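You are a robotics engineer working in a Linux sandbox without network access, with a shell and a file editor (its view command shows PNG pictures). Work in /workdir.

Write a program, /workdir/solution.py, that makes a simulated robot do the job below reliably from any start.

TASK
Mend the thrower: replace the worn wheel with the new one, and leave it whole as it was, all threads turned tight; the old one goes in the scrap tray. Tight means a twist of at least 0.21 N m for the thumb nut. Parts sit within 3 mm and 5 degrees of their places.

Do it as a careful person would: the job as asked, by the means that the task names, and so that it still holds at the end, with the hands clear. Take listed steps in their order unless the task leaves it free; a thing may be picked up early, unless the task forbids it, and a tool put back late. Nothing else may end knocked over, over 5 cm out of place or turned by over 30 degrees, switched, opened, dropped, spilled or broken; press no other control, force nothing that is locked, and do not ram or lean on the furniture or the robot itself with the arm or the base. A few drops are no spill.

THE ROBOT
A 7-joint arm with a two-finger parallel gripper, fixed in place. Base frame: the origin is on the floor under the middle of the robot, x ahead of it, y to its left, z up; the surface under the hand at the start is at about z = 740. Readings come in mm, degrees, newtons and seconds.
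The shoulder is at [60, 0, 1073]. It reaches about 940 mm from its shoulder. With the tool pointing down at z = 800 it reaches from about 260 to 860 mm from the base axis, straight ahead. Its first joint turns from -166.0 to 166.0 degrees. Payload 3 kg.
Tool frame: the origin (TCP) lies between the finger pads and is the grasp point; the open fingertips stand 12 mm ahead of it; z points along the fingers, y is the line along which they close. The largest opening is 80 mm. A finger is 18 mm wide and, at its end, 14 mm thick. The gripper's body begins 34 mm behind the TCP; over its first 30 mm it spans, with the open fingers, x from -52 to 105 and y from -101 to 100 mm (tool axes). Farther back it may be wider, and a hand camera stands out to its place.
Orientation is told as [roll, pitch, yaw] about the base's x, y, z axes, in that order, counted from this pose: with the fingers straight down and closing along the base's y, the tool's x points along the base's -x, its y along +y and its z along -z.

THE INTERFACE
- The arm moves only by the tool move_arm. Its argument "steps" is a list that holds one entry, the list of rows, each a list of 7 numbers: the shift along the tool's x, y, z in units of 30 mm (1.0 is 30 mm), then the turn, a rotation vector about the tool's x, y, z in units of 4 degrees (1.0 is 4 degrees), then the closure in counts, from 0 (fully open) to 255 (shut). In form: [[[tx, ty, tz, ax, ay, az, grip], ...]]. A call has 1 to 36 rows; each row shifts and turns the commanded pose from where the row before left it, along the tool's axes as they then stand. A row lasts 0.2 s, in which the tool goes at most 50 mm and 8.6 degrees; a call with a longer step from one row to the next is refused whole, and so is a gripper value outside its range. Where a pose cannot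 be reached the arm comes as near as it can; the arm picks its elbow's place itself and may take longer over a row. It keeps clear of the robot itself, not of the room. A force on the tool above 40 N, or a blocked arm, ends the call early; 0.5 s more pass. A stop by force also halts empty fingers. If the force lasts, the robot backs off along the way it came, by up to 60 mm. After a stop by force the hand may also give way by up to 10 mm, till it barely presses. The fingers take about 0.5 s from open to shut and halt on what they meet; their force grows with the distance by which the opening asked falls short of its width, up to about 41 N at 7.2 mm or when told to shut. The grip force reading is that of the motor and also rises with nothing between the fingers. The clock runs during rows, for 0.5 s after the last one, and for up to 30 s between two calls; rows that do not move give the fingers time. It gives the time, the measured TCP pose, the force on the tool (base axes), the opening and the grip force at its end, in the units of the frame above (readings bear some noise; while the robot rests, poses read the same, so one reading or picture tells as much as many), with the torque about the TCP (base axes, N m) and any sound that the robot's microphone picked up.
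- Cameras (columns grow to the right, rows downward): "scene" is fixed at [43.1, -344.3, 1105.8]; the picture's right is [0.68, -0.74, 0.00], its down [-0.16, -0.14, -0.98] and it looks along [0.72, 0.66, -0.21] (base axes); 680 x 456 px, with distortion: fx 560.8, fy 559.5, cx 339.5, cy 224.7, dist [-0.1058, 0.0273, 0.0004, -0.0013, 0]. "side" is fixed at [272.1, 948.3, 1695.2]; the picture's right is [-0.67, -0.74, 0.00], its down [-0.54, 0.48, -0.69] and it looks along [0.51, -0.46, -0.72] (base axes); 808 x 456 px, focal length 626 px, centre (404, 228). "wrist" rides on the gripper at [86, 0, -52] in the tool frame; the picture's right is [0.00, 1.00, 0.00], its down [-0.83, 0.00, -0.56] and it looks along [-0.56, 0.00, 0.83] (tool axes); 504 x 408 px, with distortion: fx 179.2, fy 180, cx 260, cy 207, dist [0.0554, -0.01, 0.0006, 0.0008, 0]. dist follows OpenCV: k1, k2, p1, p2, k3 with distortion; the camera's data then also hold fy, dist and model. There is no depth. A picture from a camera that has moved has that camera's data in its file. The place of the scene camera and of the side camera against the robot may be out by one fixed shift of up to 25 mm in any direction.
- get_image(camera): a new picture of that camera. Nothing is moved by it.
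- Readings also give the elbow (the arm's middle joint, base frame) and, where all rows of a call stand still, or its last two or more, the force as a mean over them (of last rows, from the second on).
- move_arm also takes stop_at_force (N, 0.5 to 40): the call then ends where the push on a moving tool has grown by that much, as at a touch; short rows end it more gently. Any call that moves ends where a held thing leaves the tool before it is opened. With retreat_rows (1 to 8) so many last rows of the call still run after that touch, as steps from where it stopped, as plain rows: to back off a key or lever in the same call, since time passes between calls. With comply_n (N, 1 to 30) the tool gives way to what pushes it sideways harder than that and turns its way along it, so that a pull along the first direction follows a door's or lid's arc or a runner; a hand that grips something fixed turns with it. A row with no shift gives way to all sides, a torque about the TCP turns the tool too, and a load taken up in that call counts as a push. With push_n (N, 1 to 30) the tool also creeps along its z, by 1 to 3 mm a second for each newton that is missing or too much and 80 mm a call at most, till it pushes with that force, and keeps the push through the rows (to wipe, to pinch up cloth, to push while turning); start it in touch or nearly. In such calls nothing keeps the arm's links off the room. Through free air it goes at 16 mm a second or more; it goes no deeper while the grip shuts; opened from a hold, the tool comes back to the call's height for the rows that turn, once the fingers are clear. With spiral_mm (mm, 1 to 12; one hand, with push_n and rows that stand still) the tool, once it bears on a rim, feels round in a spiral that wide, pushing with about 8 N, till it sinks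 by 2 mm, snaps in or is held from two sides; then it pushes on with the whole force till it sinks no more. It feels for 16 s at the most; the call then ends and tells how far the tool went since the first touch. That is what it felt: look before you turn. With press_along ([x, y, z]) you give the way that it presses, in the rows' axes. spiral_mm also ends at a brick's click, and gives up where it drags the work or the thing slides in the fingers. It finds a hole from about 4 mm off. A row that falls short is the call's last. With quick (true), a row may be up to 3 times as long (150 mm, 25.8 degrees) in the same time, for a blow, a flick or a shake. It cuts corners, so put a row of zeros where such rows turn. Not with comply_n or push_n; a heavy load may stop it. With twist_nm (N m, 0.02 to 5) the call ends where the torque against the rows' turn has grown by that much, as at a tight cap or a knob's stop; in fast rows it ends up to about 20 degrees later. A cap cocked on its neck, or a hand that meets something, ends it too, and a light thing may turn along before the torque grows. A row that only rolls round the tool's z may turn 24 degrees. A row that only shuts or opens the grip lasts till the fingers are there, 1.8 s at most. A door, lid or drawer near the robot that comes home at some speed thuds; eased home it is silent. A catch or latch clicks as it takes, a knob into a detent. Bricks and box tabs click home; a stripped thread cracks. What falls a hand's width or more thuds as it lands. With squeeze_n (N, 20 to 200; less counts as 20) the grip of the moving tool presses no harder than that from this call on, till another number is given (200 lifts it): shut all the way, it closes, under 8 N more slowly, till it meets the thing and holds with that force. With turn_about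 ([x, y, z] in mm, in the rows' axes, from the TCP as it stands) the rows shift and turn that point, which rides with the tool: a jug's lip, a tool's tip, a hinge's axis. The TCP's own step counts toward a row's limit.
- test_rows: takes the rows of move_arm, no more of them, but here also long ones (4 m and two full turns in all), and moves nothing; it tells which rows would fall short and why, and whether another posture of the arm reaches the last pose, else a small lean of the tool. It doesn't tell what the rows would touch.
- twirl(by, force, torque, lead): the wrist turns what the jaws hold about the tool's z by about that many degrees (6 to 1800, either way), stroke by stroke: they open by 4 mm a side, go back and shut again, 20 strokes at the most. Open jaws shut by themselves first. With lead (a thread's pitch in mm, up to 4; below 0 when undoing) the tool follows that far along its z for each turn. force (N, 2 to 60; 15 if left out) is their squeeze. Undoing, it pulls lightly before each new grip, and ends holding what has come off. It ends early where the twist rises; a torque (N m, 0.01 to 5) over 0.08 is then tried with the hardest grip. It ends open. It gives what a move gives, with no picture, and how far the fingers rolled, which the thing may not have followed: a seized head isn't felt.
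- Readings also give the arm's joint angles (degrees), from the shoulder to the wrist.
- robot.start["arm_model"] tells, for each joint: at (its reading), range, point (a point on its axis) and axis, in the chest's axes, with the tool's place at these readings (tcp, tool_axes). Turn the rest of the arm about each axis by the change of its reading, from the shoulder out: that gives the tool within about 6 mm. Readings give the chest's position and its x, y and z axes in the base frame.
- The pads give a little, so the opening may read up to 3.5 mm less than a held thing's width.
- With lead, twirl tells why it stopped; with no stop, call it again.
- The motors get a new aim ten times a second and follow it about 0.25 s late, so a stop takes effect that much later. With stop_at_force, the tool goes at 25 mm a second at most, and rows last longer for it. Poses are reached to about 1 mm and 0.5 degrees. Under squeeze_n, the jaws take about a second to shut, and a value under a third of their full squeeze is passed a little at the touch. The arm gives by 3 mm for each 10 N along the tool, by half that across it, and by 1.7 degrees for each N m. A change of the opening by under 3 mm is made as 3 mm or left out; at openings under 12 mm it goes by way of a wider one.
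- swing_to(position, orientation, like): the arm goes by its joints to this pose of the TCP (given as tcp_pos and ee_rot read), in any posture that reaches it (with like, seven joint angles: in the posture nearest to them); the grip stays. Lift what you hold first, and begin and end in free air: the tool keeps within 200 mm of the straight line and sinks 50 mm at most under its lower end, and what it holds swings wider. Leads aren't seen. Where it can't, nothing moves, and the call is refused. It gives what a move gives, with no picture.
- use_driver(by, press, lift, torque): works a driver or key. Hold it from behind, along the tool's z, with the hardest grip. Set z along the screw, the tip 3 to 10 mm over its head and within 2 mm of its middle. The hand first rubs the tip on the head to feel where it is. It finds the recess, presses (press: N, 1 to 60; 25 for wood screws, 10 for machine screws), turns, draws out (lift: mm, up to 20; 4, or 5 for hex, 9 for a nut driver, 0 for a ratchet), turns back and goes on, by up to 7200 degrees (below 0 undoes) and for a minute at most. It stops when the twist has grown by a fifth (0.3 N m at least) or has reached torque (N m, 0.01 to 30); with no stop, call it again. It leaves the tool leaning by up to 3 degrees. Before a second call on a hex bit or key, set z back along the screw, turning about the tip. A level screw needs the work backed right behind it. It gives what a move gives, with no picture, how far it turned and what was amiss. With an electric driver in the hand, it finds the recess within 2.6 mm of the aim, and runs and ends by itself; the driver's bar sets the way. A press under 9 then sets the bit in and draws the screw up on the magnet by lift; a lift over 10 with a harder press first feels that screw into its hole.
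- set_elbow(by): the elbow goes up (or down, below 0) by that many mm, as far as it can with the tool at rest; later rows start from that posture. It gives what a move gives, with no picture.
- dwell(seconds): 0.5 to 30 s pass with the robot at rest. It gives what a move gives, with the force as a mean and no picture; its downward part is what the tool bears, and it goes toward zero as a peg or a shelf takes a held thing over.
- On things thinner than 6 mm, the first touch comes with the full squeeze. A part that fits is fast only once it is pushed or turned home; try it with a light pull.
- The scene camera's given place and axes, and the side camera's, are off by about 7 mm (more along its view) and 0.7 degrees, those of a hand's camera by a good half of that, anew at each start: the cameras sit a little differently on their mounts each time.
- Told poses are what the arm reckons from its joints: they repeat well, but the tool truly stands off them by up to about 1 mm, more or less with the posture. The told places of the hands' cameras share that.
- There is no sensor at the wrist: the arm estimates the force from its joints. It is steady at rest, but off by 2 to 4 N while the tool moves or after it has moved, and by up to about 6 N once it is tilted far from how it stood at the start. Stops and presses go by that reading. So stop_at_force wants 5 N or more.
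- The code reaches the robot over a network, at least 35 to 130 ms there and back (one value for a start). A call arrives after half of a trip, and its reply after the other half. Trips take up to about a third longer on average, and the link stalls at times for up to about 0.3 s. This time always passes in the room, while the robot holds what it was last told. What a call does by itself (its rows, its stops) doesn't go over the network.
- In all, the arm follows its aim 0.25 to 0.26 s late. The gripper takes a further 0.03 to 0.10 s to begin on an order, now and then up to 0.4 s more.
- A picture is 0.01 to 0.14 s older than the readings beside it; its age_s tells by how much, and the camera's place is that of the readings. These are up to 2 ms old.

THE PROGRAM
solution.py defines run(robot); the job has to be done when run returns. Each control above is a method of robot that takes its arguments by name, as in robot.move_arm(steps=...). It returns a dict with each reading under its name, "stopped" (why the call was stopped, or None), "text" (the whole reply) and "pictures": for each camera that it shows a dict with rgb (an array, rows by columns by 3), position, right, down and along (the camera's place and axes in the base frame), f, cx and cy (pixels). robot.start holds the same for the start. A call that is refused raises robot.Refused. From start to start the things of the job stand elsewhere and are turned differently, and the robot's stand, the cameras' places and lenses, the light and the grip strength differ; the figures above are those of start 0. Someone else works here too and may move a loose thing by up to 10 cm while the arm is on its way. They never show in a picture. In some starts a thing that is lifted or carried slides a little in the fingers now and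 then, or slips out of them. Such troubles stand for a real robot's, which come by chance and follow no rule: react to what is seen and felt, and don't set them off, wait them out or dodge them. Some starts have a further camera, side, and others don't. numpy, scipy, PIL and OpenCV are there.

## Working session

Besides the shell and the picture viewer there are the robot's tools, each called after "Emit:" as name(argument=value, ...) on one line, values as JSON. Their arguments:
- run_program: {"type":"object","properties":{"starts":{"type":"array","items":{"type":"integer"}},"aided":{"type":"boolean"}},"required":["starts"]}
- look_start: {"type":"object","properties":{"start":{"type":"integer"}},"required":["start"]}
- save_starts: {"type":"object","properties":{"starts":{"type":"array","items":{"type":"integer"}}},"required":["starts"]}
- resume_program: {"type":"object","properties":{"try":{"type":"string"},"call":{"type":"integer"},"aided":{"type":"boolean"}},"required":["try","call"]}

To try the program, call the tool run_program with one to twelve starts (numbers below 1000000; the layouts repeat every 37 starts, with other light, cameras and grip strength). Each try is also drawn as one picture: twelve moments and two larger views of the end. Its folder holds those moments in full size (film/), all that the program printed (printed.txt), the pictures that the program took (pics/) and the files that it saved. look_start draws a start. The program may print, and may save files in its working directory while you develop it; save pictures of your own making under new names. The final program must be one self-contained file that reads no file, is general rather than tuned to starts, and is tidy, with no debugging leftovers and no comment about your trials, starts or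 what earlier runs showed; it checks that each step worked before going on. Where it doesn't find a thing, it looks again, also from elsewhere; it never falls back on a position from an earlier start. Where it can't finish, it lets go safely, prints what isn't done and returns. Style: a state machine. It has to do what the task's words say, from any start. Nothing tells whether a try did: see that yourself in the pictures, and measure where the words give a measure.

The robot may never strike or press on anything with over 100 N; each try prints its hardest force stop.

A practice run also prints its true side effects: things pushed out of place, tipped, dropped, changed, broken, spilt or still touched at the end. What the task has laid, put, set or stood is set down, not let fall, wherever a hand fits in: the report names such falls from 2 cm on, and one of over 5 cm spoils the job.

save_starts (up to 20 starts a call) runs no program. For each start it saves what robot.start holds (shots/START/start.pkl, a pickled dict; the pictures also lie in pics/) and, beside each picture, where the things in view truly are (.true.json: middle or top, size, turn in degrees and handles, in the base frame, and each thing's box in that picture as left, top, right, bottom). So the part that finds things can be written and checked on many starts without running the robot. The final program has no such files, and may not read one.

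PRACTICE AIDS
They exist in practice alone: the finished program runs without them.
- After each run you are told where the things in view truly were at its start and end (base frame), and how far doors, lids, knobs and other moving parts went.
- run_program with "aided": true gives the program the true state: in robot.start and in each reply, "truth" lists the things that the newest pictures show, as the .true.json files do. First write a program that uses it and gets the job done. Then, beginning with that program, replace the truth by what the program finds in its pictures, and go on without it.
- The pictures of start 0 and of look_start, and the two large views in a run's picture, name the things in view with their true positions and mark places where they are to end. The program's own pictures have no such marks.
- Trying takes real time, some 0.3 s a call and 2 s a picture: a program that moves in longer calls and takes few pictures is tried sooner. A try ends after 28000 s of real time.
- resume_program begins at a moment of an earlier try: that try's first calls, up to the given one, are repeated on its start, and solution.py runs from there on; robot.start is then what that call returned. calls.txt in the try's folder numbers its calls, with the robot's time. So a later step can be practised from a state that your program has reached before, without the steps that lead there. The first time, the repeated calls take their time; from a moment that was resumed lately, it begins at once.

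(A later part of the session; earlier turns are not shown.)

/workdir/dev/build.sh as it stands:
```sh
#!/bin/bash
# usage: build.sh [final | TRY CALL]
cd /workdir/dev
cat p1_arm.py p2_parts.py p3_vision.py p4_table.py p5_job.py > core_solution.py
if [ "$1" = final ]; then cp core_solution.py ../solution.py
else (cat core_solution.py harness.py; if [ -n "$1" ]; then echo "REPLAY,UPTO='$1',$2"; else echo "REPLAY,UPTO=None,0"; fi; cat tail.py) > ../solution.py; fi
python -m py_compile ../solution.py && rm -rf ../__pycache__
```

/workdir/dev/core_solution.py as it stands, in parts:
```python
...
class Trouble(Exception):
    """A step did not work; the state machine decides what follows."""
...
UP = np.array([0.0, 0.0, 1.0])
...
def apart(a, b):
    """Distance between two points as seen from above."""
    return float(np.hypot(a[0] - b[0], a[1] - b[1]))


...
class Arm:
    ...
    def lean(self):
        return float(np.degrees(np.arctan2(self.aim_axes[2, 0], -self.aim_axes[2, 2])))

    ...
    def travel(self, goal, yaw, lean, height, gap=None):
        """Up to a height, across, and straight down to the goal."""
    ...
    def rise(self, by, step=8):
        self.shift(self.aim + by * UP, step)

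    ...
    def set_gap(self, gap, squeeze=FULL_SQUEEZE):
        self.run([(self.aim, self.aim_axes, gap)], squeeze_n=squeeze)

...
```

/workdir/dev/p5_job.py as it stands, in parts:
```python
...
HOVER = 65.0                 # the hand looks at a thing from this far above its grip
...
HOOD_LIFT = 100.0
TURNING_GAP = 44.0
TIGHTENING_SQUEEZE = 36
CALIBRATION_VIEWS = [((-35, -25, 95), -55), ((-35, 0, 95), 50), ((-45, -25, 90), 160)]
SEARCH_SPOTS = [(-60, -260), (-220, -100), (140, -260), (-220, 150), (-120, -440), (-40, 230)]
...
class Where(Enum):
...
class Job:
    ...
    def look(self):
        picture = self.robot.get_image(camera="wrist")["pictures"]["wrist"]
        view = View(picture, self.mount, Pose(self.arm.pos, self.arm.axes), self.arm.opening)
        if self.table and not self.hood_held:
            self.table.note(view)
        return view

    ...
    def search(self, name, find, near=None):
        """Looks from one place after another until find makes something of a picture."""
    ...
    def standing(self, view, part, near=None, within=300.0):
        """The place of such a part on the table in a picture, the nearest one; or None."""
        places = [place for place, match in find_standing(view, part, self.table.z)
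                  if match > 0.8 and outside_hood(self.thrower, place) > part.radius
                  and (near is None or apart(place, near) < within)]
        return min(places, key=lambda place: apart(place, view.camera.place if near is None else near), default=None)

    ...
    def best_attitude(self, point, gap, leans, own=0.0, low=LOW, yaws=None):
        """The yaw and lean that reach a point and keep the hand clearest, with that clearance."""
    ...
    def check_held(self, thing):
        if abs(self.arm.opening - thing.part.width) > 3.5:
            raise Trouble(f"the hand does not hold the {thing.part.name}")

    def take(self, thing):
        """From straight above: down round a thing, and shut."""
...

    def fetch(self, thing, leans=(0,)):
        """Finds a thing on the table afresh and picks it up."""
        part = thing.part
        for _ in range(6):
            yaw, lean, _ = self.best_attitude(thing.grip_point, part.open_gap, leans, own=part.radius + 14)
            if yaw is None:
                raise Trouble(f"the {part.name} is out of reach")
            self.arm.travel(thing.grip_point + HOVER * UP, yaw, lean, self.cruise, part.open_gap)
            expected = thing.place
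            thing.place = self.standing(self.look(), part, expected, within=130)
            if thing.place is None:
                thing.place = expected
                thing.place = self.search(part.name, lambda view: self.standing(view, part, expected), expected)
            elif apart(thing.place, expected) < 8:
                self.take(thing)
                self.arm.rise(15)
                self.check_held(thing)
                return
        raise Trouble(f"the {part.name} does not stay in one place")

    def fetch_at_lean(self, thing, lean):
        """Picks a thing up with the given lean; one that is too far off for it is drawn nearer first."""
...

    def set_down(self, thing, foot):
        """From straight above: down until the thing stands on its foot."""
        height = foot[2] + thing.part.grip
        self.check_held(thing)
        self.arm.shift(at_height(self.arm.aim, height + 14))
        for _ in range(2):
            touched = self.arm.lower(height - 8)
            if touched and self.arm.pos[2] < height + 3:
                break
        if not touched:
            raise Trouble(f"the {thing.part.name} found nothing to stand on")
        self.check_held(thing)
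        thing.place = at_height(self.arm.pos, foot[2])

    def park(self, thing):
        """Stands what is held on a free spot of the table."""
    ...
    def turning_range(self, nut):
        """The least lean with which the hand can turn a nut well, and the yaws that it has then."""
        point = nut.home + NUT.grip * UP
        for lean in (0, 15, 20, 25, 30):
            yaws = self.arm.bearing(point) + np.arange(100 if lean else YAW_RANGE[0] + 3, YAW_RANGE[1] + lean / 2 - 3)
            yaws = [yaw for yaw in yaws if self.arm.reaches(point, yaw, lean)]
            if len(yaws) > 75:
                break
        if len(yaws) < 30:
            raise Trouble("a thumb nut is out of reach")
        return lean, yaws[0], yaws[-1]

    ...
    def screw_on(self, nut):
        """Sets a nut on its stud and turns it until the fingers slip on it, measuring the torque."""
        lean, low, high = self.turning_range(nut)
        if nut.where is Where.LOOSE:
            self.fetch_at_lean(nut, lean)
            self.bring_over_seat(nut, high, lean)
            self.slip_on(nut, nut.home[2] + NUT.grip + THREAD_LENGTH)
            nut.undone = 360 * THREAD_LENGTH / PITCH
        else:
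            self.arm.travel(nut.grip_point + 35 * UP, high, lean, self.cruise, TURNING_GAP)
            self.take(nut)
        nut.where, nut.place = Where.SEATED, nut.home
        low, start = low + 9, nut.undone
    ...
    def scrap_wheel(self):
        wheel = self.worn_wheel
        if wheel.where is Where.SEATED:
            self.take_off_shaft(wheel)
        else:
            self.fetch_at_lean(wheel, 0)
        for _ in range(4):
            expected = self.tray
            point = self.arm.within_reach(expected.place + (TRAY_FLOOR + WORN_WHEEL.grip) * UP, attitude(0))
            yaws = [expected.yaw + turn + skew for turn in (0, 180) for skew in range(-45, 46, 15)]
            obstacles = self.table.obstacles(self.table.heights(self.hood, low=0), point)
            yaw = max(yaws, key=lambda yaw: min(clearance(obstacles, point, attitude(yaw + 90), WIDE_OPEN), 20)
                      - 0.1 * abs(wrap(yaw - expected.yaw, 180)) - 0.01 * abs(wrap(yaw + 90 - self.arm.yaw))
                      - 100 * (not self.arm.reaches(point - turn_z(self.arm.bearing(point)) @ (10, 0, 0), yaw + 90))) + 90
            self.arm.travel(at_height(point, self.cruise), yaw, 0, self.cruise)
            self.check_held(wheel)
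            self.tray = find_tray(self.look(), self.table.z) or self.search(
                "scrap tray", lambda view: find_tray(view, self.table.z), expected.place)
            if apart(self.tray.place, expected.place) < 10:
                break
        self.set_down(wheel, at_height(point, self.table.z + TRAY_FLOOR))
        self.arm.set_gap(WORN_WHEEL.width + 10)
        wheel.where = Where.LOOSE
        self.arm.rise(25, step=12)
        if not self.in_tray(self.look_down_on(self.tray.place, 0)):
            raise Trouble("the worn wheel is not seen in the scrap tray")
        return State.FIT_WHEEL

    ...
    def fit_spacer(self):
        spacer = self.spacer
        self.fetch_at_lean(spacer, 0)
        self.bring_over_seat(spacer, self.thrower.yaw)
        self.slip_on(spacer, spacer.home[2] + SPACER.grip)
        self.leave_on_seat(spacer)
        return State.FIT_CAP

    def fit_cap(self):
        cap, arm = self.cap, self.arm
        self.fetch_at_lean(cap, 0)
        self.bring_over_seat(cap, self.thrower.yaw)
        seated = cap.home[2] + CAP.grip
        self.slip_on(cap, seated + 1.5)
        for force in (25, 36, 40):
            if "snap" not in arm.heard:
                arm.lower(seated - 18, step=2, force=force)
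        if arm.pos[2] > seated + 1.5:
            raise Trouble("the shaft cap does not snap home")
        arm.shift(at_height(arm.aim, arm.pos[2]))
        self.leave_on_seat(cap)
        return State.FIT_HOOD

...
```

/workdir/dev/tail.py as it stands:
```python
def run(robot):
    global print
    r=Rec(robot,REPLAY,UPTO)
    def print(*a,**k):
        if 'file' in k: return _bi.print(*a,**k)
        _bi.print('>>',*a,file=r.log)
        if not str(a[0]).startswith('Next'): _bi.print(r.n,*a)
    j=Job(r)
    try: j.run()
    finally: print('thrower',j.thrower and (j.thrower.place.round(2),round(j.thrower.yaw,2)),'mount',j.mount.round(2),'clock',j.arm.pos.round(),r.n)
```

```bash
cd /workdir; sed -n 176,320p runs/015_start2/log.txt | cut -c1-200; nproc; free -g
```

```text
163 fit_spacer/fetch_at_lean/fetch/take/shift 353.5 3 p 775.8 250.5 780.8 r 0.1 0.0 128.9 F -2.4 -1.1 2.8 Mz 0.18 op 41.1 0.0  
164 fit_spacer/fetch_at_lean/fetch/take/lower 355.3 6 p 776.3 249.8 753.5 r 0.1 0.0 128.9 F -1.2 -0.7 1.1 Mz 0.16 op 41.1 0.0 stop=12.0  
165 fit_spacer/fetch_at_lean/fetch/take/set_gap 356.2 1 p 776.3 249.8 753.7 r 0.1 0.0 128.9 F -1.0 -0.8 1.3 Mz 0.17 op 22.9 41.3 sque=200  
166 fit_spacer/fetch_at_lean/fetch/rise/shift 357.4 3 p 776.4 249.8 768.8 r 0.1 0.0 128.9 F -0.7 -0.5 0.3 Mz -0.08 op 22.9 41.3  
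167 fit_spacer/bring_over_seat/travel 363.3 27 p 600.9 342.0 862.4 r 0.0 -0.1 0.5 F -2.3 0.4 0.1 Mz -0.07 op 22.9 40.1  
168 fit_spacer/bring_over_seat/look PIC brass spacer [600.0, 342.0, 853.0] y-93 t0
169 fit_spacer/slip_on/lower 366.8 13 p 600.7 342.3 836.8 r 0.0 0.0 0.5 F -1.5 -0.7 1.1 Mz 0.16 op 22.9 40.7 stop=7.0 stopped in row 13: TOUCH 
170 fit_spacer/leave_on_seat/let_go/set_gap 367.7 1 p 600.7 342.3 836.8 r 0.0 0.0 0.0 F -0.6 -0.6 0.5 Mz 0.15 op 41.1 0.0 sque=200  
171 fit_spacer/leave_on_seat/let_go/rise/shift 369.1 4 p 600.5 342.4 862.0 r 0.0 -0.1 0.0 F 0.2 -0.8 0.0 Mz 0.02 op 41.1 0.1  
172 fit_spacer/leave_on_seat/let_go/rise/shift 370.2 3 p 600.8 341.9 901.7 r 0.0 0.0 0.0 F -1.6 -1.1 0.8 Mz -0.03 op 41.1 0.0  
173 fit_spacer/leave_on_seat/let_go/look PIC brass spacer [600.0, 342.0, 827.0] y-94 t0
>> Next: press the shaft cap on.
174 fit_cap/fetch_at_lean/fetch/travel 374.4 17 p 456.2 248.3 818.2 r 0.1 -0.2 72.3 F -1.4 -0.2 1.2 Mz 0.03 op 35.9 0.0  
175 fit_cap/fetch_at_lean/fetch/look PIC 
176 fit_cap/fetch_at_lean/fetch/take/shift 375.7 3 p 456.1 248.7 781.5 r 0.1 -0.2 72.3 F 0.4 -0.6 0.8 Mz 0.11 op 35.9 0.1  
177 fit_cap/fetch_at_lean/fetch/take/lower 377.4 6 p 456.1 248.7 753.3 r 0.2 -0.2 72.3 F -0.1 -1.3 1.2 Mz 0.06 op 35.9 0.1 stop=12.0  
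178 fit_cap/fetch_at_lean/fetch/take/set_gap 378.4 1 p 456.1 248.7 753.4 r 0.2 -0.2 72.3 F -0.1 -1.3 1.2 Mz 0.05 op 18.1 41.1 sque=200  
179 fit_cap/fetch_at_lean/fetch/rise/shift 379.5 3 p 455.5 248.7 768.6 r 0.2 -0.2 72.3 F -0.6 -1.0 0.4 Mz -0.08 op 18.1 40.7  
180 fit_cap/bring_over_seat/travel 384.1 20 p 600.9 343.4 862.8 r 0.0 -0.2 0.2 F -0.9 -0.3 0.3 Mz 0.02 op 18.1 41.3  
181 fit_cap/bring_over_seat/look PIC shaft cap [601.0, 343.0, 856.0] y-90 t0
182 fit_cap/slip_on/lower 386.0 8 p 601.4 342.9 853.5 r 0.0 -0.2 0.2 F -2.3 -1.0 1.9 Mz 0.0 op 18.1 40.6 stop=7.0 stopped in row 6: TOUCH 
183 fit_cap/slip_on/feel_for_hole 388.6 3 p 600.4 342.4 846.7 r 0.1 -0.3 0.2 F -2.9 -0.6 3.0 Mz 0.01 op 18.1 41.4 push=8 spir=4 stopped in row 3: it sank and bears again, or is held from two sides 
184 fit_cap/lower 390.7 10 p 600.1 342.6 845.5 r 0.2 -0.4 0.2 F -2.8 -0.8 3.3 Mz 0.05 op 18.1 41.3 stop=25 stopped in row 8: TOUCH snap
185 fit_cap/shift 391.6 2 p 600.1 342.6 845.5 r 0.2 -0.4 0.2 F -2.5 -0.7 2.4 Mz 0.05 op 18.1 40.9  
186 fit_cap/leave_on_seat/let_go/set_gap 392.6 1 p 599.9 342.5 844.3 r 0.2 -0.4 0.2 F -1.9 -0.5 2.8 Mz 0.04 op 36.3 0.0 sque=200  
187 fit_cap/leave_on_seat/let_go/rise/shift 393.9 4 p 599.6 342.7 870.3 r 0.2 -0.4 0.2 F -2.4 0.1 1.6 Mz -0.08 op 36.3 0.1  
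188 fit_cap/leave_on_seat/let_go/rise/shift 395.1 3 p 600.6 342.6 910.0 r 0.2 -0.4 0.2 F -2.3 -0.5 0.6 Mz 0.11 op 36.3 0.0  
189 fit_cap/leave_on_seat/let_go/look PIC 
>> Next: put the hood back.
190 fit_hood/grip_hood/travel 398.8 15 p 396.5 454.7 914.7 r 0.0 0.0 90.1 F -1.1 -0.1 -0.2 Mz -0.01 op 40.0 0.0  
191 fit_hood/grip_hood/look PIC 
192 fit_hood/grip_hood/travel 400.2 3 p 395.9 453.7 853.0 r 0.0 0.0 90.1 F -1.5 -0.3 0.3 Mz -0.02 op 40.0 0.0  
193 fit_hood/grip_hood/lower 401.9 6 p 395.4 454.4 826.1 r 0.0 0.0 90.1 F -1.3 1.2 1.5 Mz -0.04 op 40.0 0.0 stop=12.0  
194 fit_hood/grip_hood/set_gap 402.9 1 p 396.3 454.3 826.1 r 0.0 0.0 90.1 F -0.9 0.5 1.0 Mz -0.08 op 15.2 40.9 sque=200  
195 fit_hood/rise/shift 404.0 3 p 396.2 453.8 840.7 r 0.1 0.0 90.1 F -0.8 -1.2 -1.6 Mz -0.19 op 15.2 41.0  
196 fit_hood/travel 407.2 13 p 611.3 399.3 967.9 r 0.1 0.0 90.1 F -2.9 -1.8 0.3 Mz 0.1 op 15.2 41.8  
197 fit_hood/steer_hood/held_hood/look PIC blue hood [626.0, 400.0, 930.0] y-90 t0
198 fit_hood/steer_hood 408.3 2 p 611.1 399.4 968.0 r 0.1 0.0 90.1 F -2.9 -1.8 0.5 Mz 0.09 op 15.2 40.9  
199 fit_hood/steer_hood/lower 412.1 16 p 610.6 399.6 890.8 r 0.1 0.0 90.1 F -1.9 -0.3 -1.4 Mz 0.08 op 15.2 40.9 stop=12.0  
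200 fit_hood/steer_hood/held_hood/look PIC blue hood [625.0, 400.0, 853.0] y-90 t0
201 fit_hood/steer_hood 413.1 2 p 610.8 399.3 891.2 r -0.5 0.1 90.1 F -1.9 -0.7 -0.7 Mz 0.07 op 15.2 40.5  
202 fit_hood/steer_hood/lower 414.1 2 p 610.9 399.3 885.9 r -0.3 0.1 89.6 F -1.3 -0.1 -0.8 Mz 0.12 op 15.2 41.5 stop=12.0  
203 fit_hood/lower 416.6 10 p 610.8 399.0 868.6 r -0.3 0.1 89.7 F -1.6 0.2 -0.8 Mz 0.01 op 15.2 41.2 stop=7.0 stopped in row 10: TOUCH 
204 fit_hood/release_hood/set_gap 417.6 1 p 610.9 399.0 868.7 r -0.3 0.1 89.7 F -1.7 0.0 1.2 Mz -0.01 op 40.0 0.1 sque=200  
205 fit_hood/release_hood/rise/shift 418.9 4 p 610.5 399.4 893.0 r -0.3 0.1 89.7 F -1.6 -1.1 0.1 Mz -0.03 op 40.0 0.1  
206 fit_hood/release_hood/rise/shift 420.3 4 p 610.5 399.3 957.8 r -0.3 0.1 89.6 F 0.4 -0.1 1.0 Mz -0.02 op 40.0 0.1  
207 fit_hood/release_hood/look PIC blue hood [626.0, 399.0, 831.0] y-90 t0
>> Next: turn the thumb nuts tight.
208 fit_nuts/screw_on/fetch_at_lean/fetch/travel 424.0 14 p 716.1 210.1 822.5 r 0.0 0.1 87.8 F -1.3 -0.8 0.8 Mz 0.0 op 45.9 0.0  
209 fit_nuts/screw_on/fetch_at_lean/fetch/look PIC 
210 fit_nuts/screw_on/fetch_at_lean/fetch/take/shift 425.4 3 p 716.6 210.1 785.6 r 0.0 0.1 87.8 F -0.8 -0.8 1.2 Mz 0.04 op 45.9 0.1  
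211 fit_nuts/screw_on/fetch_at_lean/fetch/take/lower 427.1 6 p 716.5 210.5 757.4 r 0.0 0.1 87.8 F -0.5 -0.9 1.6 Mz 0.1 op 45.9 0.0 stop=12.0  
212 t_nuts/screw_on/fetch_at_lean/fetch/take/set_gap 428.1 1 p 716.4 210.6 757.4 r -0.1 0.1 87.8 F -0.5 -0.8 1.6 Mz 0.1 op 28.1 40.8 sque=200  
213 fit_nuts/screw_on/fetch_at_lean/fetch/rise/shift 429.2 3 p 716.5 210.7 772.3 r -0.1 0.1 87.8 F -0.9 0.1 1.4 Mz -0.02 op 28.1 40.8  
214 fit_nuts/screw_on/bring_over_seat/travel 435.1 27 p 681.6 327.6 889.3 r 0.1 0.2 -136.3 F -1.3 -0.1 2.0 Mz -0.03 op 28.1 40.8  
215 fit_nuts/screw_on/bring_over_seat/look PIC thumb nut [682.0, 329.0, 884.0] y127 t0
216 fit_nuts/screw_on/slip_on/lower 437.3 7 p 681.5 327.4 881.5 r 0.1 0.2 -136.3 F -2.2 -0.5 2.3 Mz -0.02 op 28.1 41.5 stop=7.0 stopped in row 7: TOUCH 
217 fit_nuts/screw_on/slip_on/feel_for_hole 442.0 3 p 680.5 327.0 878.2 r 0.1 0.0 -136.3 F -0.8 -0.9 1.8 Mz 0.04 op 28.1 41.4 push=8 spir=4 stopped in row 3: it sank and bears again, or is held from t
218 fit_nuts/screw_on/stroke 445.6 15 p 681.6 326.8 877.4 r 0.0 -0.1 -60.5 F -4.9 -3.5 6.0 Mz 0.14 op 28.1 40.7 sque=36  
219 fit_nuts/screw_on/stroke 453.1 29 p 680.9 328.1 876.5 r -0.2 0.0 -60.4 F -5.5 -1.6 3.4 Mz 0.06 op 28.5 32.8 sque=36  
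220 fit_nuts/screw_on/comes_up 453.9 1 p 680.9 328.1 876.5 r -0.2 0.0 -60.4 F -3.1 0.0 -2.3 Mz 0.04 op 28.5 32.6  
221 fit_nuts/screw_on/comes_up 454.6 1 p 680.9 328.1 876.5 r -0.2 0.0 -60.4 F -5.2 -1.3 2.9 Mz 0.04 op 28.5 32.6  
222 fit_nuts/screw_on/stroke 461.9 29 p 680.8 328.5 875.5 r 0.1 0.2 -60.5 F -6.2 -0.9 2.6 Mz 0.05 op 28.5 32.4 sque=36  
223 fit_nuts/screw_on/feel_twist 462.7 1 p 680.8 328.5 875.5 r 0.1 0.2 -63.5 F -7.7 -1.9 2.5 Mz 0.09 op 28.5 32.4  
224 fit_nuts/screw_on/feel_twist 463.4 1 p 680.9 328.5 875.5 r 0.1 0.2 -66.9 F -5.7 0.8 3.0 Mz 0.14 op 28.5 33.3  
225 fit_nuts/screw_on/feel_twist 464.2 1 p 680.9 328.6 875.5 r 0.1 0.2 -69.9 F -5.1 -0.1 3.0 Mz 0.11 op 28.5 32.4  
226 fit_nuts/screw_on/stroke 471.6 30 p 680.7 328.3 875.0 r -0.1 -0.1 -60.6 F -5.6 -1.4 5.3 Mz -0.01 op 28.1 32.1 sque=36  
227 fit_nuts/screw_on/feel_twist 472.4 1 p 680.8 328.3 875.0 r -0.1 -0.1 -63.7 F -5.7 -0.2 4.7 Mz 0.02 op 28.1 31.8  
228 fit_nuts/screw_on/feel_twist 473.1 1 p 680.8 328.3 875.0 r -0.1 -0.1 -66.7 F -5.4 -1.0 4.5 Mz 0.0 op 28.1 32.0  
229 fit_nuts/screw_on/feel_twist 473.8 1 p 680.8 328.3 875.0 r -0.1 0.0 -69.8 F -4.6 -1.1 3.5 Mz 0.0 op 28.1 32.2  
230 fit_nuts/screw_on/stroke 481.7 30 p 680.7 328.2 874.0 r 0.1 0.2 -60.8 F -7.4 -1.5 1.7 Mz 0.07 op 28.1 31.8 sque=36  
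231 fit_nuts/screw_on/feel_twist 482.5 1 p 680.7 328.2 874.0 r 0.1 0.2 -63.7 F -6.7 -0.2 1.3 Mz 0.08 op 28.1 32.0  
232 fit_nuts/screw_on/feel_twist 483.3 1 p 680.8 328.2 874.0 r 0.2 0.2 -66.7 F -5.9 -0.3 1.4 Mz 0.08 op 28.1 32.2  
233 fit_nuts/screw_on/feel_twist 484.0 1 p 680.8 328.2 874.0 r 0.1 0.3 -69.6 F -5.9 -1.0 1.8 Mz 0.02 op 28.1 32.2  
234 fit_nuts/screw_on/stroke 491.6 30 p 681.0 327.7 873.2 r 0.1 0.2 -60.7 F -6.3 -1.6 1.8 Mz 0.0 op 28.5 32.5 sque=36  
235 fit_nuts/screw_on/stroke 499.0 29 p 680.9 327.8 872.7 r 0.0 0.0 -60.6 F -6.6 -1.6 0.5 Mz 0.03 op 28.1 32.5 sque=36  
236 fit_nuts/screw_on/stroke 506.7 29 p 682.1 325.7 872.2 r -0.1 0.1 -59.9 F -3.9 -5.4 5.5 Mz 0.59 op 28.5 33.1 sque=36  
237 fit_nuts/screw_on/stroke 511.4 15 p 681.6 326.6 872.0 r -0.1 0.0 -59.7 F -3.9 -5.1 4.2 Mz 0.45 op 28.5 32.7 sque=36  
238 fit_nuts/screw_on/feel_twist 512.1 1 p 681.8 326.1 872.1 r -0.1 0.0 -63.0 F -2.7 -5.7 4.8 Mz 0.28 op 28.5 32.1  
239 fit_nuts/screw_on/feel_twist 512.8 1 p 681.9 325.4 872.1 r 0.0 -0.1 -66.0 F -0.3 -6.1 3.5 Mz 0.42 op 28.5 32.3  
240 fit_nuts/screw_on/feel_twist 513.6 1 p 681.3 326.0 872.0 r 0.0 -0.1 -68.9 F -0.3 -5.2 3.6 Mz 0.42 op 28.5 32.0  
241 fit_nuts/screw_on/stroke 517.3 11 p 681.6 326.2 872.2 r 0.0 0.1 -59.5 F -3.3 -7.1 2.4 Mz 0.54 op 28.5 32.5 sque=36  
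242 fit_nuts/screw_on/feel_twist 518.1 1 p 681.4 326.4 872.2 r 0.0 0.1 -62.5 F -3.4 -6.7 1.5 Mz 0.53 op 28.5 32.2  
243 fit_nuts/screw_on/feel_twist 518.8 1 p 681.6 326.8 872.1 r 0.0 0.1 -65.7 F -3.4 -5.2 2.0 Mz 0.49 op 28.5 32.4  
244 fit_nuts/screw_on/feel_twist 519.6 1 p 681.5 326.9 872.1 r 0.0 0.1 -68.8 F -5.6 -5.4 3.7 Mz 0.38 op 28.5 32.7  
>> A thumb nut is tight at 0.41 N m.
245 fit_nuts/screw_on 520.8 1 p 682.0 328.0 871.4 r 0.0 0.1 -69.4 F -0.7 -0.2 0.3 Mz -0.01 op 44.4 0.1 sque=200  
246 fit_nuts/screw_on/rise/shift 522.2 4 p 681.8 327.7 902.0 r 0.0 0.1 -69.3 F -1.2 -0.6 -0.6 Mz -0.05 op 44.4 0.0  
247 fit_nuts/screw_on/fetch_at_lean/fetch/travel 527.8 25 p 535.6 209.4 822.3 r -0.1 0.1 63.4 F -0.8 -1.7 1.6 Mz 0.0 op 47.4 0.1  
248 fit_nuts/screw_on/fetch_at_lean/fetch/look PIC thumb nut [681.0, 328.0, 867.0] y100 t0
249 fit_nuts/screw_on/fetch_at_lean/fetch/take/shift 529.1 3 p 536.9 209.1 785.0 r 0.0 0.1 63.4 F 0.0 -0.3 1.2 Mz 0.03 op 47.4 0.1  
250 fit_nuts/screw_on/fetch_at_lean/fetch/take/lower 530.8 6 p 537.1 208.9 757.2 r -0.1 0.1 63.4 F -1.1 -1.4 2.8 Mz 0.09 op 47.4 0.1 stop=12.0  
251 t_nuts/screw_on/fetch_at_lean/fetch/take/set_gap 531.8 1 p 537.0 208.9 757.1 r -0.1 0.1 63.4 F -1.2 -1.4 2.7 Mz 0.1 op 28.5 41.3 sque=200  
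252 fit_nuts/screw_on/fetch_at_lean/fetch/rise/shift 532.9 3 p 536.7 208.9 771.8 r 0.0 0.1 63.4 F -1.0 -0.9 0.4 Mz 0.06 op 28.5 41.3  
253 fit_nuts/screw_on/bring_over_seat/travel 539.7 31 p 681.5 472.3 888.6 r 0.1 -0.1 -126.8 F -2.2 -0.9 2.4 Mz 0.01 op 28.5 41.2  
254 fit_nuts/screw_on/bring_over_seat/look PIC thumb nut [682.0, 473.0, 884.0] y129 t0
255 fit_nuts/screw_on/slip_on/lower 541.6 6 p 680.8 471.9 881.1 r 0.1 -0.2 -126.8 F -2.1 -1.6 1.8 Mz 0.0 op 28.5 41.0 stop=7.0 stopped in row 6: TOUCH 
256 fit_nuts/screw_on/slip_on/feel_for_hole 546.3 3 p 680.5 470.8 877.9 r 0.1 0.1 -126.8 F -0.3 0.0 2.1 Mz 0.02 op 28.5 41.0 push=8 spir=4 stopped in row 3: it sank and bears again, or is held from tw
257 fit_nuts/screw_on/stroke 549.9 15 p 681.9 470.8 877.2 r 0.1 -0.1 -51.4 F -0.9 -0.7 3.8 Mz 0.07 op 28.5 41.2 sque=36  
258 fit_nuts/screw_on/stroke 557.2 29 p 681.5 471.3 877.1 r 0.1 0.0 -51.2 F -2.9 -1.5 4.3 Mz -0.02 op 28.1 32.0 sque=36  
259 fit_nuts/screw_on/comes_up 558.0 1 p 681.5 471.3 877.1 r 0.1 0.0 -51.1 F -1.4 -0.5 -1.7 Mz -0.07 op 28.1 32.0  
260 fit_nuts/screw_on/comes_up 558.7 1 p 681.5 471.3 877.1 r 0.1 0.0 -51.0 F -3.2 -1.8 2.7 Mz -0.06 op 28.1 32.5  
261 fit_nuts/screw_on/stroke 566.1 29 p 681.4 471.3 876.2 r 0.0 -0.1 -50.9 F -2.1 0.1 0.3 Mz -0.07 op 28.1 32.2 sque=36  
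262 fit_nuts/screw_on/feel_twist 566.9 1 p 681.4 471.3 876.2 r 0.0 -0.1 -54.1 F -2.4 -0.7 0.7 Mz -0.06 op 28.1 31.7  
263 fit_nuts/screw_on/feel_twist 567.6 1 p 681.4 471.3 876.2 r 0.0 -0.1 -57.0 F -2.4 -0.5 1.0 Mz -0.05 op 28.1 31.7  
264 fit_nuts/screw_on/feel_twist 568.4 1 p 681.4 471.3 876.2 r 0.0 -0.1 -59.7 F -2.0 0.1 -0.1 Mz 0.0 op 28.1 32.0  
265 fit_nuts/screw_on/stroke 575.8 30 p 681.5 471.2 875.4 r 0.0 -0.2 -50.9 F -0.3 0.1 2.3 Mz -0.03 op 28.1 32.4 sque=36  
266 fit_nuts/screw_on/feel_twist 576.5 1 p 681.5 471.2 875.4 r 0.0 -0.2 -53.9 F -0.4 -0.7 3.4 Mz 0.0 op 28.1 32.4  
267 fit_nuts/screw_on/feel_twist 577.2 1 p 681.4 471.1 875.4 r 0.0 -0.2 -57.1 F -1.7 -1.5 2.4 Mz 0.01 op 28.1 32.3  
268 fit_nuts/screw_on/feel_twist 578.0 1 p 681.4 471.1 875.4 r 0.0 -0.2 -59.8 F -3.1 -0.1 1.3 Mz -0.03 op 28.1 31.8  
269 fit_nuts/screw_on/stroke 585.5 30 p 681.6 471.0 874.4 r 0.1 -0.1 -51.2 F -0.5 -0.4 1.3 Mz -0.07 op 28.5 32.1 sque=36  
270 fit_nuts/screw_on/feel_twist 586.3 1 p 681.5 470.9 874.4 r 0.1 -0.1 -53.8 F 0.1 -2.9 2.3 Mz 0.04 op 28.5 32.2  
271 fit_nuts/screw_on/feel_twist 587.0 1 p 681.5 470.9 874.4 r 0.1 -0.1 -57.1 F -1.3 -2.7 1.8 Mz 0.05 op 28.5 32.1  
272 fit_nuts/screw_on/feel_twist 587.8 1 p 681.5 470.9 874.4 r 0.1 -0.1 -60.0 F 0.1 -2.7 1.4 Mz 0.1 op 28.5 33.1  
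273 fit_nuts/screw_on/stroke 595.1 30 p 681.2 471.3 874.3 r 0.1 -0.2 -51.1 F -1.0 0.1 4.0 Mz 0.01 op 28.1 31.6 sque=36  
274 fit_nuts/screw_on/stroke 602.6 29 p 681.7 471.1 872.7 r 0.0 -0.2 -51.1 F -1.3 1.5 2.1 Mz -0.05 op 28.5 32.5 sque=36  
275 fit_nuts/screw_on/stroke 610.2 29 p 682.0 470.5 872.7 r -0.1 -0.2 -50.5 F -4.3 -1.2 3.4 Mz 0.37 op 28.5 32.0 sque=36  
276 fit_nuts/screw_on/stroke 614.6 15 p 681.3 471.2 872.6 r 0.3 0.0 -50.2 F -1.1 0.6 2.3 Mz 0.53 op 28.5 32.4 sque=36  
277 fit_nuts/screw_on/feel_twist 615.3 1 p 681.5 471.0 872.5 r 0.0 0.0 -53.2 F -1.7 -1.4 4.6 Mz 0.63 op 28.5 32.7  
278 fit_nuts/screw_on/feel_twist 616.1 1 p 681.4 471.0 872.5 r 0.0 0.0 -56.1 F -2.0 -1.6 5.1 Mz 0.55 op 28.1 31.4  
279 fit_nuts/screw_on/feel_twist 616.9 1 p 681.4 470.9 872.4 r 0.0 0.0 -59.3 F -0.8 -2.2 3.6 Mz 0.58 op 28.5 32.0  
280 fit_nuts/screw_on/stroke 620.5 11 p 681.2 471.4 872.4 r 0.0 -0.2 -50.3 F -1.7 -1.3 2.5 Mz 0.39 op 28.5 31.8 sque=36  
281 fit_nuts/screw_on/feel_twist 621.2 1 p 680.9 471.7 872.4 r 0.0 -0.2 -53.3 F -2.3 -1.4 3.8 Mz 0.37 op 28.5 32.7  
282 fit_nuts/screw_on/feel_twist 622.0 1 p 681.0 471.5 872.3 r 0.0 -0.2 -56.2 F -1.2 -1.8 3.7 Mz 0.28 op 28.5 32.5  
283 fit_nuts/screw_on/feel_twist 622.7 1 p 681.2 471.2 872.3 r 0.0 -0.2 -59.3 F -1.3 -2.1 4.5 Mz 0.28 op 28.1 31.5  
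>> A thumb nut is tight at 0.30 N m.
284 fit_nuts/screw_on 623.5 1 p 681.0 470.9 872.5 r 0.0 -0.2 -59.9 F -1.0 -0.6 1.3 Mz -0.06 op 44.4 0.1 sque=200  
285 fit_nuts/screw_on/rise/shift 624.8 4 p 681.1 471.0 902.3 r 0.0 -0.2 -59.9 F -1.9 -0.6 1.6 Mz -0.04 op 44.4 0.0  
>> Next: check the finished work.
286 inspect/look_down_on/travel 628.8 17 p 739.4 -21.2 985.3 r 0.0 -0.3 -2.0 F -1.3 -0.9 1.7 Mz 0.01 op 44.4 0.0  
287 inspect/look_down_on/look PIC thumb nut [681.0, 472.0, 867.0] y91 t0
288 inspect/look_down_on/travel 632.3 14 p 615.3 414.7 965.8 r 0.2 0.2 36.4 F -2.3 -0.5 1.6 Mz -0.08 op 44.4 0.0  
289 inspect/look_down_on/look PIC 
>> The thrower is mended.
>> thrower (array([625.46, 399.46, 855.2 ]), 0.11) mount [-1.73  0.45 -2.03  0.52  0.27  0.15] clock [615. 415. 966.] 289
2
               total        used        free      shared  buff/cache   available
Mem:               3           0           3           0           0           3
Swap:              0           0           0
```

```bash
cd /workdir/dev && python - <<'EOF'
s=open('p5_job.py').read()
a=s.index("    def fetch(self, thing, leans=(0,)):")
b=s.index("    def set_down(self, thing, foot):")
new='''    def fetch(self, thing, lean=0):
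        """Finds a thing on the table afresh and picks it up with the given lean. One that cannot
        be taken so where it stands is first moved to a better spot."""
        part = thing.part
        for _ in range(10):
            for leans in ((lean,), LEANS):
                yaw, leaning, free = self.best_attitude(thing.grip_point, part.open_gap, leans, own=part.radius + 14)
                if free >= 3:
                    break
            if yaw is None:
                raise Trouble(f"the {part.name} is out of reach")
            self.arm.travel(thing.grip_point + HOVER * UP, yaw, leaning, self.cruise, part.open_gap)
            expected = thing.place
            place = self.standing(self.look(), part, expected, within=130)
            if place is None:
                thing.place = self.search(part.name, lambda view: self.standing(view, part, expected), expected)
                continue
            thing.place = place
            if apart(place, expected) > 8:
                continue
            try:
                self.take(thing)
                self.arm.rise(15)
                self.check_held(thing)
            except Trouble as trouble:
                print(f"Another look is needed: {trouble}.")
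                thing.where = Where.LOOSE
                self.arm.set_gap(part.open_gap)
                self.arm.rise(25, step=12)
                continue
            if leaning == lean:
                return
            self.park(thing)
        raise Trouble(f"the {part.name} could not be picked up")

'''
s=s[:a]+new+s[b:]
s=s.replace("self.fetch_at_lean(wheel, 0)","self.fetch(wheel)").replace("self.fetch_at_lean(spacer, 0)","self.fetch(spacer)").replace("self.fetch_at_lean(cap, 0)","self.fetch(cap)").replace("self.fetch_at_lean(nut, lean)","self.fetch(nut, lean)")
s=s.replace("TURNING_GAP = 44.0\n","TURNING_GAP = 44.0\nLEANS = (0, 15, 20, 25, 30)\n").replace("for lean in (0, 15, 20, 25, 30):","for lean in LEANS:")
open('p5_job.py','w').write(s)
EOF
grep -n fetch p5_job.py; ./build.sh
```

```text
142:    def fetch(self, thing, lean=0):
320:            self.fetch(nut, lean)
538:            self.fetch(wheel)
563:        self.fetch(wheel)
576:        self.fetch(spacer)
584:        self.fetch(cap)
```

Emit:
run_program(starts=[0,1,3,19,27,20], aided=true)

```text
start 0: the program ran to its end; ended at 847 s after 310 calls; force stops 0; side effects: none; picture: runs/016_start0/film.png
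truly, at the start (base frame, mm): drive wheel middle [700.0, 457.0, 809.0], turned -90.0 degrees; brass spacer middle [700.0, 457.0, 827.0], turned -90.0 degrees; new wheel middle [750.0, 124.0, 754.0], turned 167.0 degrees; blue hood middle [725.0, 400.0, 831.0], turned -90.0 degrees; thumb nut middle [781.0, 472.0, 867.0], turned -90.0 degrees; thumb nut middle [781.0, 328.0, 867.0], turned -90.0 degrees; thrower scrap top [815.0, -20.0, 744.0], turned -90.0 degrees
truly, at the end (base frame, mm): drive wheel middle [700.0, 457.0, 809.0], turned -90.0 degrees; brass spacer middle [700.0, 457.0, 827.0], turned -90.0 degrees; new wheel middle [700.0, 343.0, 809.0], turned 149.0 degrees; blue hood middle [726.0, 400.0, 831.0], turned -90.0 degrees; thumb nut middle [781.0, 472.0, 867.0], turned -33.0 degrees; thumb nut middle [781.0, 328.0, 867.0], turned 70.0 degrees; worn wheel middle [814.0, -21.0, 758.0], turned -90.0 degrees; thrower scrap top [816.0, -20.0, 744.0], turned -90.0 degrees
239 A thumb nut is tight at 0.41 N m.
304 A thumb nut is tight at 0.52 N m.
310 The thrower is mended.
310 thrower (array([725.63, 399.37, 855.1 ]), -0.25) mount [ 0.93  3.39  0.72  0.12 -0.23 -0.03] clock [716. 413. 966.] 310

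start 1: the program ran to its end; ended at 115 s after 77 calls; force stops 1, the hardest at 47 N; side effects: none; picture: runs/016_start1/film.png
truly, at the start (base frame, mm): new wheel middle [497.0, 658.0, 754.0], turned -135.0 degrees; blue hood middle [265.0, 689.0, 831.0], turned -45.0 degrees; thumb nut middle [254.0, 780.0, 867.0], turned -45.0 degrees; thumb nut middle [356.0, 678.0, 867.0], turned -45.0 degrees; worn wheel middle [288.0, 632.0, 809.0], turned -45.0 degrees; thrower scrap top [626.0, 456.0, 744.0], turned -45.0 degrees
truly, at the end (base frame, mm): new wheel middle [497.0, 658.0, 754.0], turned -135.0 degrees; blue hood middle [265.0, 689.0, 831.0], turned -45.0 degrees; thumb nut middle [254.0, 780.0, 867.0], turned -45.0 degrees; thumb nut middle [356.0, 678.0, 867.0], turned -45.0 degrees; thrower scrap top [626.0, 456.0, 744.0], turned -45.0 degrees
  STOP 9 survey/travel stopped in row 7: the force on the tool passed its limit at 47 N (the readings are from after the stop); the commanded pose is now
9 That did not work: the arm was stopped in row 7: the force on the tool passed its limit at 47 N (the readings are from after the stop).
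37 That did not work: the thrower is nowhere to be seen.
57 That did not work: the thrower is nowhere to be seen.
77 That did not work: the thrower is nowhere to be seen.
77 Not done: find the thrower, the new wheel and the scrap tray; undo the thumb nuts; lift the hood off; tell which wheel is worn; pull the shaft cap off; take the spacer off; put the worn wheel in the scrap tray; fit the new wheel; put the spacer back; press the shaft cap on; put the hood back; turn the thumb nuts tight; check the finished work.
77 thrower None mount [ 3.630e+00 -2.176e+01  4.371e+01 -4.400e-01  7.000e-02  1.000e-02] clock [ 152. -133. 1056.] 77

start 3: the program ran to its end; ended at 864 s after 323 calls; force stops 1, the hardest at 40 N; side effects: none; picture: runs/016_start3/film.png
truly, at the start (base frame, mm): drive wheel middle [600.0, 557.0, 809.0], turned -90.0 degrees; new wheel middle [776.0, 351.0, 754.0], turned -10.0 degrees; blue hood middle [625.0, 500.0, 831.0], turned -90.0 degrees; thumb nut middle [681.0, 572.0, 867.0], turned -90.0 degrees; thumb nut middle [681.0, 428.0, 867.0], turned -90.0 degrees; worn wheel middle [600.0, 443.0, 809.0], turned -90.0 degrees; thrower scrap top [644.0, 287.0, 744.0], turned -89.0 degrees
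truly, at the end (base frame, mm): new wheel middle [600.0, 443.0, 809.0], turned -151.0 degrees; blue hood middle [624.0, 500.0, 831.0], turned -90.0 degrees; thumb nut middle [681.0, 572.0, 867.0], turned -25.0 degrees; thumb nut middle [681.0, 428.0, 867.0], turned 71.0 degrees; worn wheel middle [646.0, 287.0, 758.0], turned -90.0 degrees; thrower scrap top [645.0, 287.0, 744.0], turned -89.0 degrees; scrap tray middle [645.0, 287.0, 755.0], turned -89.0 degrees
  STOP 154 fit_wheel/fetch/park/set_down/lower stopped in row 8: the force on the tool passed its limit at 40 N (the readings are from after the stop); the commanded pose is now
255 A thumb nut is tight at 0.29 N m.
317 A thumb nut is tight at 0.38 N m.
323 The thrower is mended.
323 thrower (array([624.85, 500.11, 855.6 ]), -0.07) mount [ 1.73 -4.3  -3.21 -0.42 -0.34 -0.06] clock [613. 518. 965.] 323

start 19: the program ran to its end; ended at 629 s after 373 calls; force stops 0; side effects: none; picture: runs/016_start19/film.png
truly, at the start (base frame, mm): drive wheel middle [600.0, 407.0, 809.0], turned -90.0 degrees; new wheel middle [868.0, 263.0, 754.0], turned 93.0 degrees; blue hood middle [625.0, 350.0, 831.0], turned -90.0 degrees; thumb nut middle [681.0, 422.0, 867.0], turned -90.0 degrees; thumb nut middle [681.0, 278.0, 867.0], turned -90.0 degrees; worn wheel middle [600.0, 293.0, 809.0], turned -90.0 degrees; thrower scrap top [715.0, -70.0, 744.0], turned -90.0 degrees
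truly, at the end (base frame, mm): drive wheel middle [600.0, 407.0, 809.0], turned -90.0 degrees; brass spacer middle [600.0, 407.0, 827.0], turned -90.0 degrees; new wheel middle [868.0, 263.0, 754.0], turned 93.0 degrees; brass spacer middle [516.0, 541.0, 744.0], turned -131.0 degrees; blue hood middle [500.0, 91.0, 788.0], turned -90.0 degrees; shaft cap middle [600.0, 407.0, 839.0], turned -90.0 degrees; shaft cap middle [715.0, 160.0, 747.0], turned 4.0 degrees; thumb nut middle [456.0, 461.0, 752.0], turned -136.0 degrees; thumb nut middle [456.0, 361.0, 752.0], turned -123.0 degrees; worn wheel middle [715.0, -70.0, 758.0], turned -90.0 degrees; thrower scrap top [716.0, -70.0, 744.0], turned -90.0 degrees; tennis ball middle [1015.0, -10.0, 776.0], turned -90.0 degrees; tennis ball middle [940.0, -50.0, 776.0], turned -90.0 degrees; ball thrower leaflet middle [970.0, 600.0, 873.0], turned -80.0 degrees; scrap tray middle [716.0, -70.0, 755.0], turned -90.0 degrees; green ball tray middle [975.0, -90.0, 765.0], turned -90.0 degrees
d pose is now the measured one
323 Another look is needed: the arm was stopped in row 6: the arm was blocked (forearm on something outside).
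  STOP 329 fit_wheel/fetch/take/lower stopped in row 5: the arm was blocked; the commanded pose is now the measured one
329 Another look is needed: the arm was stopped in row 5: the arm was blocked.
  STOP 335 fit_wheel/fetch/take/lower stopped in row 4: the arm was blocked (forearm on something outside); the commanded pose is now the measured one
335 Another look is needed: the arm was stopped in row 4: the arm was blocked (forearm on something outside).
  STOP 341 fit_wheel/fetch/take/lower stopped in row 6: the arm was blocked (forearm on something outside); the commanded pose is now the measured one
341 Another look is needed: the arm was stopped in row 6: the arm was blocked (forearm on something outside).
  STOP 347 fit_wheel/fetch/take/lower stopped in row 6: the arm was blocked (forearm on something outside); the commanded pose is now the measured one
347 Another look is needed: the arm was stopped in row 6: the arm was blocked (forearm on something outside).
  STOP 353 fit_wheel/fetch/take/lower stopped in row 6: the arm was blocked (forearm on something outside); the commanded pose is now the measured one
353 Another look is needed: the arm was stopped in row 6: the arm was blocked (forearm on something outside).
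  STOP 359 fit_wheel/fetch/take/lower stopped in row 6: the arm was blocked (forearm on something outside); the commanded pose is now the measured one
359 Another look is needed: the arm was stopped in row 6: the arm was blocked (forearm on something outside).
  STOP 365 fit_wheel/fetch/take/lower stopped in row 6: the arm was blocked (forearm on something outside); the commanded pose is now the measured one
365 Another look is needed: the arm was stopped in row 6: the arm was blocked (forearm on something outside).
  STOP 371 fit_wheel/fetch/take/lower stopped in row 6: the arm was blocked (forearm on something outside); the commanded pose is now the measured one
371 Another look is needed: the arm was stopped in row 6: the arm was blocked (forearm on something outside).
373 That did not work: the new wheel could not be picked up.
373 Not done: fit the new wheel; put the spacer back; press the shaft cap on; put the hood back; turn the thumb nuts tight; check the finished work.
373 thrower (array([624.54, 350.53, 855.1 ]), 0.19) mount [ 0.38 -4.47 -3.1  -0.21  0.02  0.08] clock [871. 266. 805.] 373

start 27: the program ran to its end; ended at 141 s after 87 calls; force stops 1, the hardest at 53 N; side effects: none; picture: runs/016_start27/film.png
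truly, at the start (base frame, mm): drive wheel middle [700.0, 407.0, 809.0], turned -90.0 degrees; brass spacer middle [700.0, 407.0, 827.0], turned -90.0 degrees; new wheel middle [608.0, 226.0, 754.0], turned -91.0 degrees; blue hood middle [725.0, 350.0, 831.0], turned -90.0 degrees; thumb nut middle [781.0, 422.0, 867.0], turned -90.0 degrees; thumb nut middle [781.0, 278.0, 867.0], turned -90.0 degrees; worn wheel middle [700.0, 293.0, 809.0], turned -90.0 degrees; thrower scrap top [690.0, 79.0, 744.0], turned -49.0 degrees
truly, at the end (base frame, mm): drive wheel middle [700.0, 407.0, 809.0], turned -90.0 degrees; brass spacer middle [700.0, 407.0, 827.0], turned -90.0 degrees; new wheel middle [608.0, 226.0, 754.0], turned -91.0 degrees; blue hood middle [725.0, 350.0, 831.0], turned -90.0 degrees; thumb nut middle [781.0, 422.0, 867.0], turned -90.0 degrees; thumb nut middle [781.0, 278.0, 867.0], turned -90.0 degrees; thrower scrap top [690.0, 79.0, 744.0], turned -49.0 degrees
  STOP 9 survey/travel stopped in row 7: the force on the tool passed its limit at 53 N (the readings are from after the stop); the commanded pose is now
9 That did not work: the arm was stopped in row 7: the force on the tool passed its limit at 53 N (the readings are from after the stop).
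39 That did not work: the thrower is nowhere to be seen.
63 That did not work: the thrower is nowhere to be seen.
87 That did not work: the thrower is nowhere to be seen.
87 Not done: find the thrower, the new wheel and the scrap tray; undo the thumb nuts; lift the hood off; tell which wheel is worn; pull the shaft cap off; take the spacer off; put the worn wheel in the scrap tray; fit the new wheel; put the spacer back; press the shaft cap on; put the hood back; turn the thumb nuts tight; check the finished work.
87 thrower None mount [ 8.400e-01 -4.523e+01  7.008e+01  7.000e-02  5.900e-01 -5.500e-01] clock [ 134. -655. 1052.] 87

start 20: the program ran to its end; ended at 601 s after 272 calls; force stops 0; side effects: none; picture: runs/016_start20/film.png
truly, at the start (base frame, mm): new wheel middle [626.0, 188.0, 754.0], turned -94.0 degrees; blue hood middle [625.0, 400.0, 831.0], turned -90.0 degrees; thumb nut middle [681.0, 472.0, 867.0], turned -90.0 degrees; thumb nut middle [681.0, 328.0, 867.0], turned -90.0 degrees; worn wheel middle [600.0, 343.0, 809.0], turned -90.0 degrees; thrower scrap top [715.0, -20.0, 744.0], turned -90.0 degrees
truly, at the end (base frame, mm): new wheel middle [600.0, 343.0, 809.0], turned -149.0 degrees; blue hood middle [625.0, 400.0, 831.0], turned -90.0 degrees; thumb nut middle [681.0, 472.0, 867.0], turned 57.0 degrees; thumb nut middle [681.0, 328.0, 867.0], turned 66.0 degrees; worn wheel middle [714.0, -20.0, 758.0], turned -90.0 degrees; thrower scrap top [716.0, -20.0, 744.0], turned -90.0 degrees
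  STOP 172 fit_hood/travel stopped in row 5: the held thing left the tool; the commanded pose is now the measured one
172 That did not work: the arm was stopped in row 5: the held thing left the tool.
228 A thumb nut is tight at 0.48 N m.
266 A thumb nut is tight at 0.34 N m.
272 The thrower is mended.
272 thrower (array([625.2 , 399.69, 855.7 ]), 0.19) mount [-1.15 -2.1   7.95 -0.1   0.17 -0.23] clock [614. 415. 966.] 272
```

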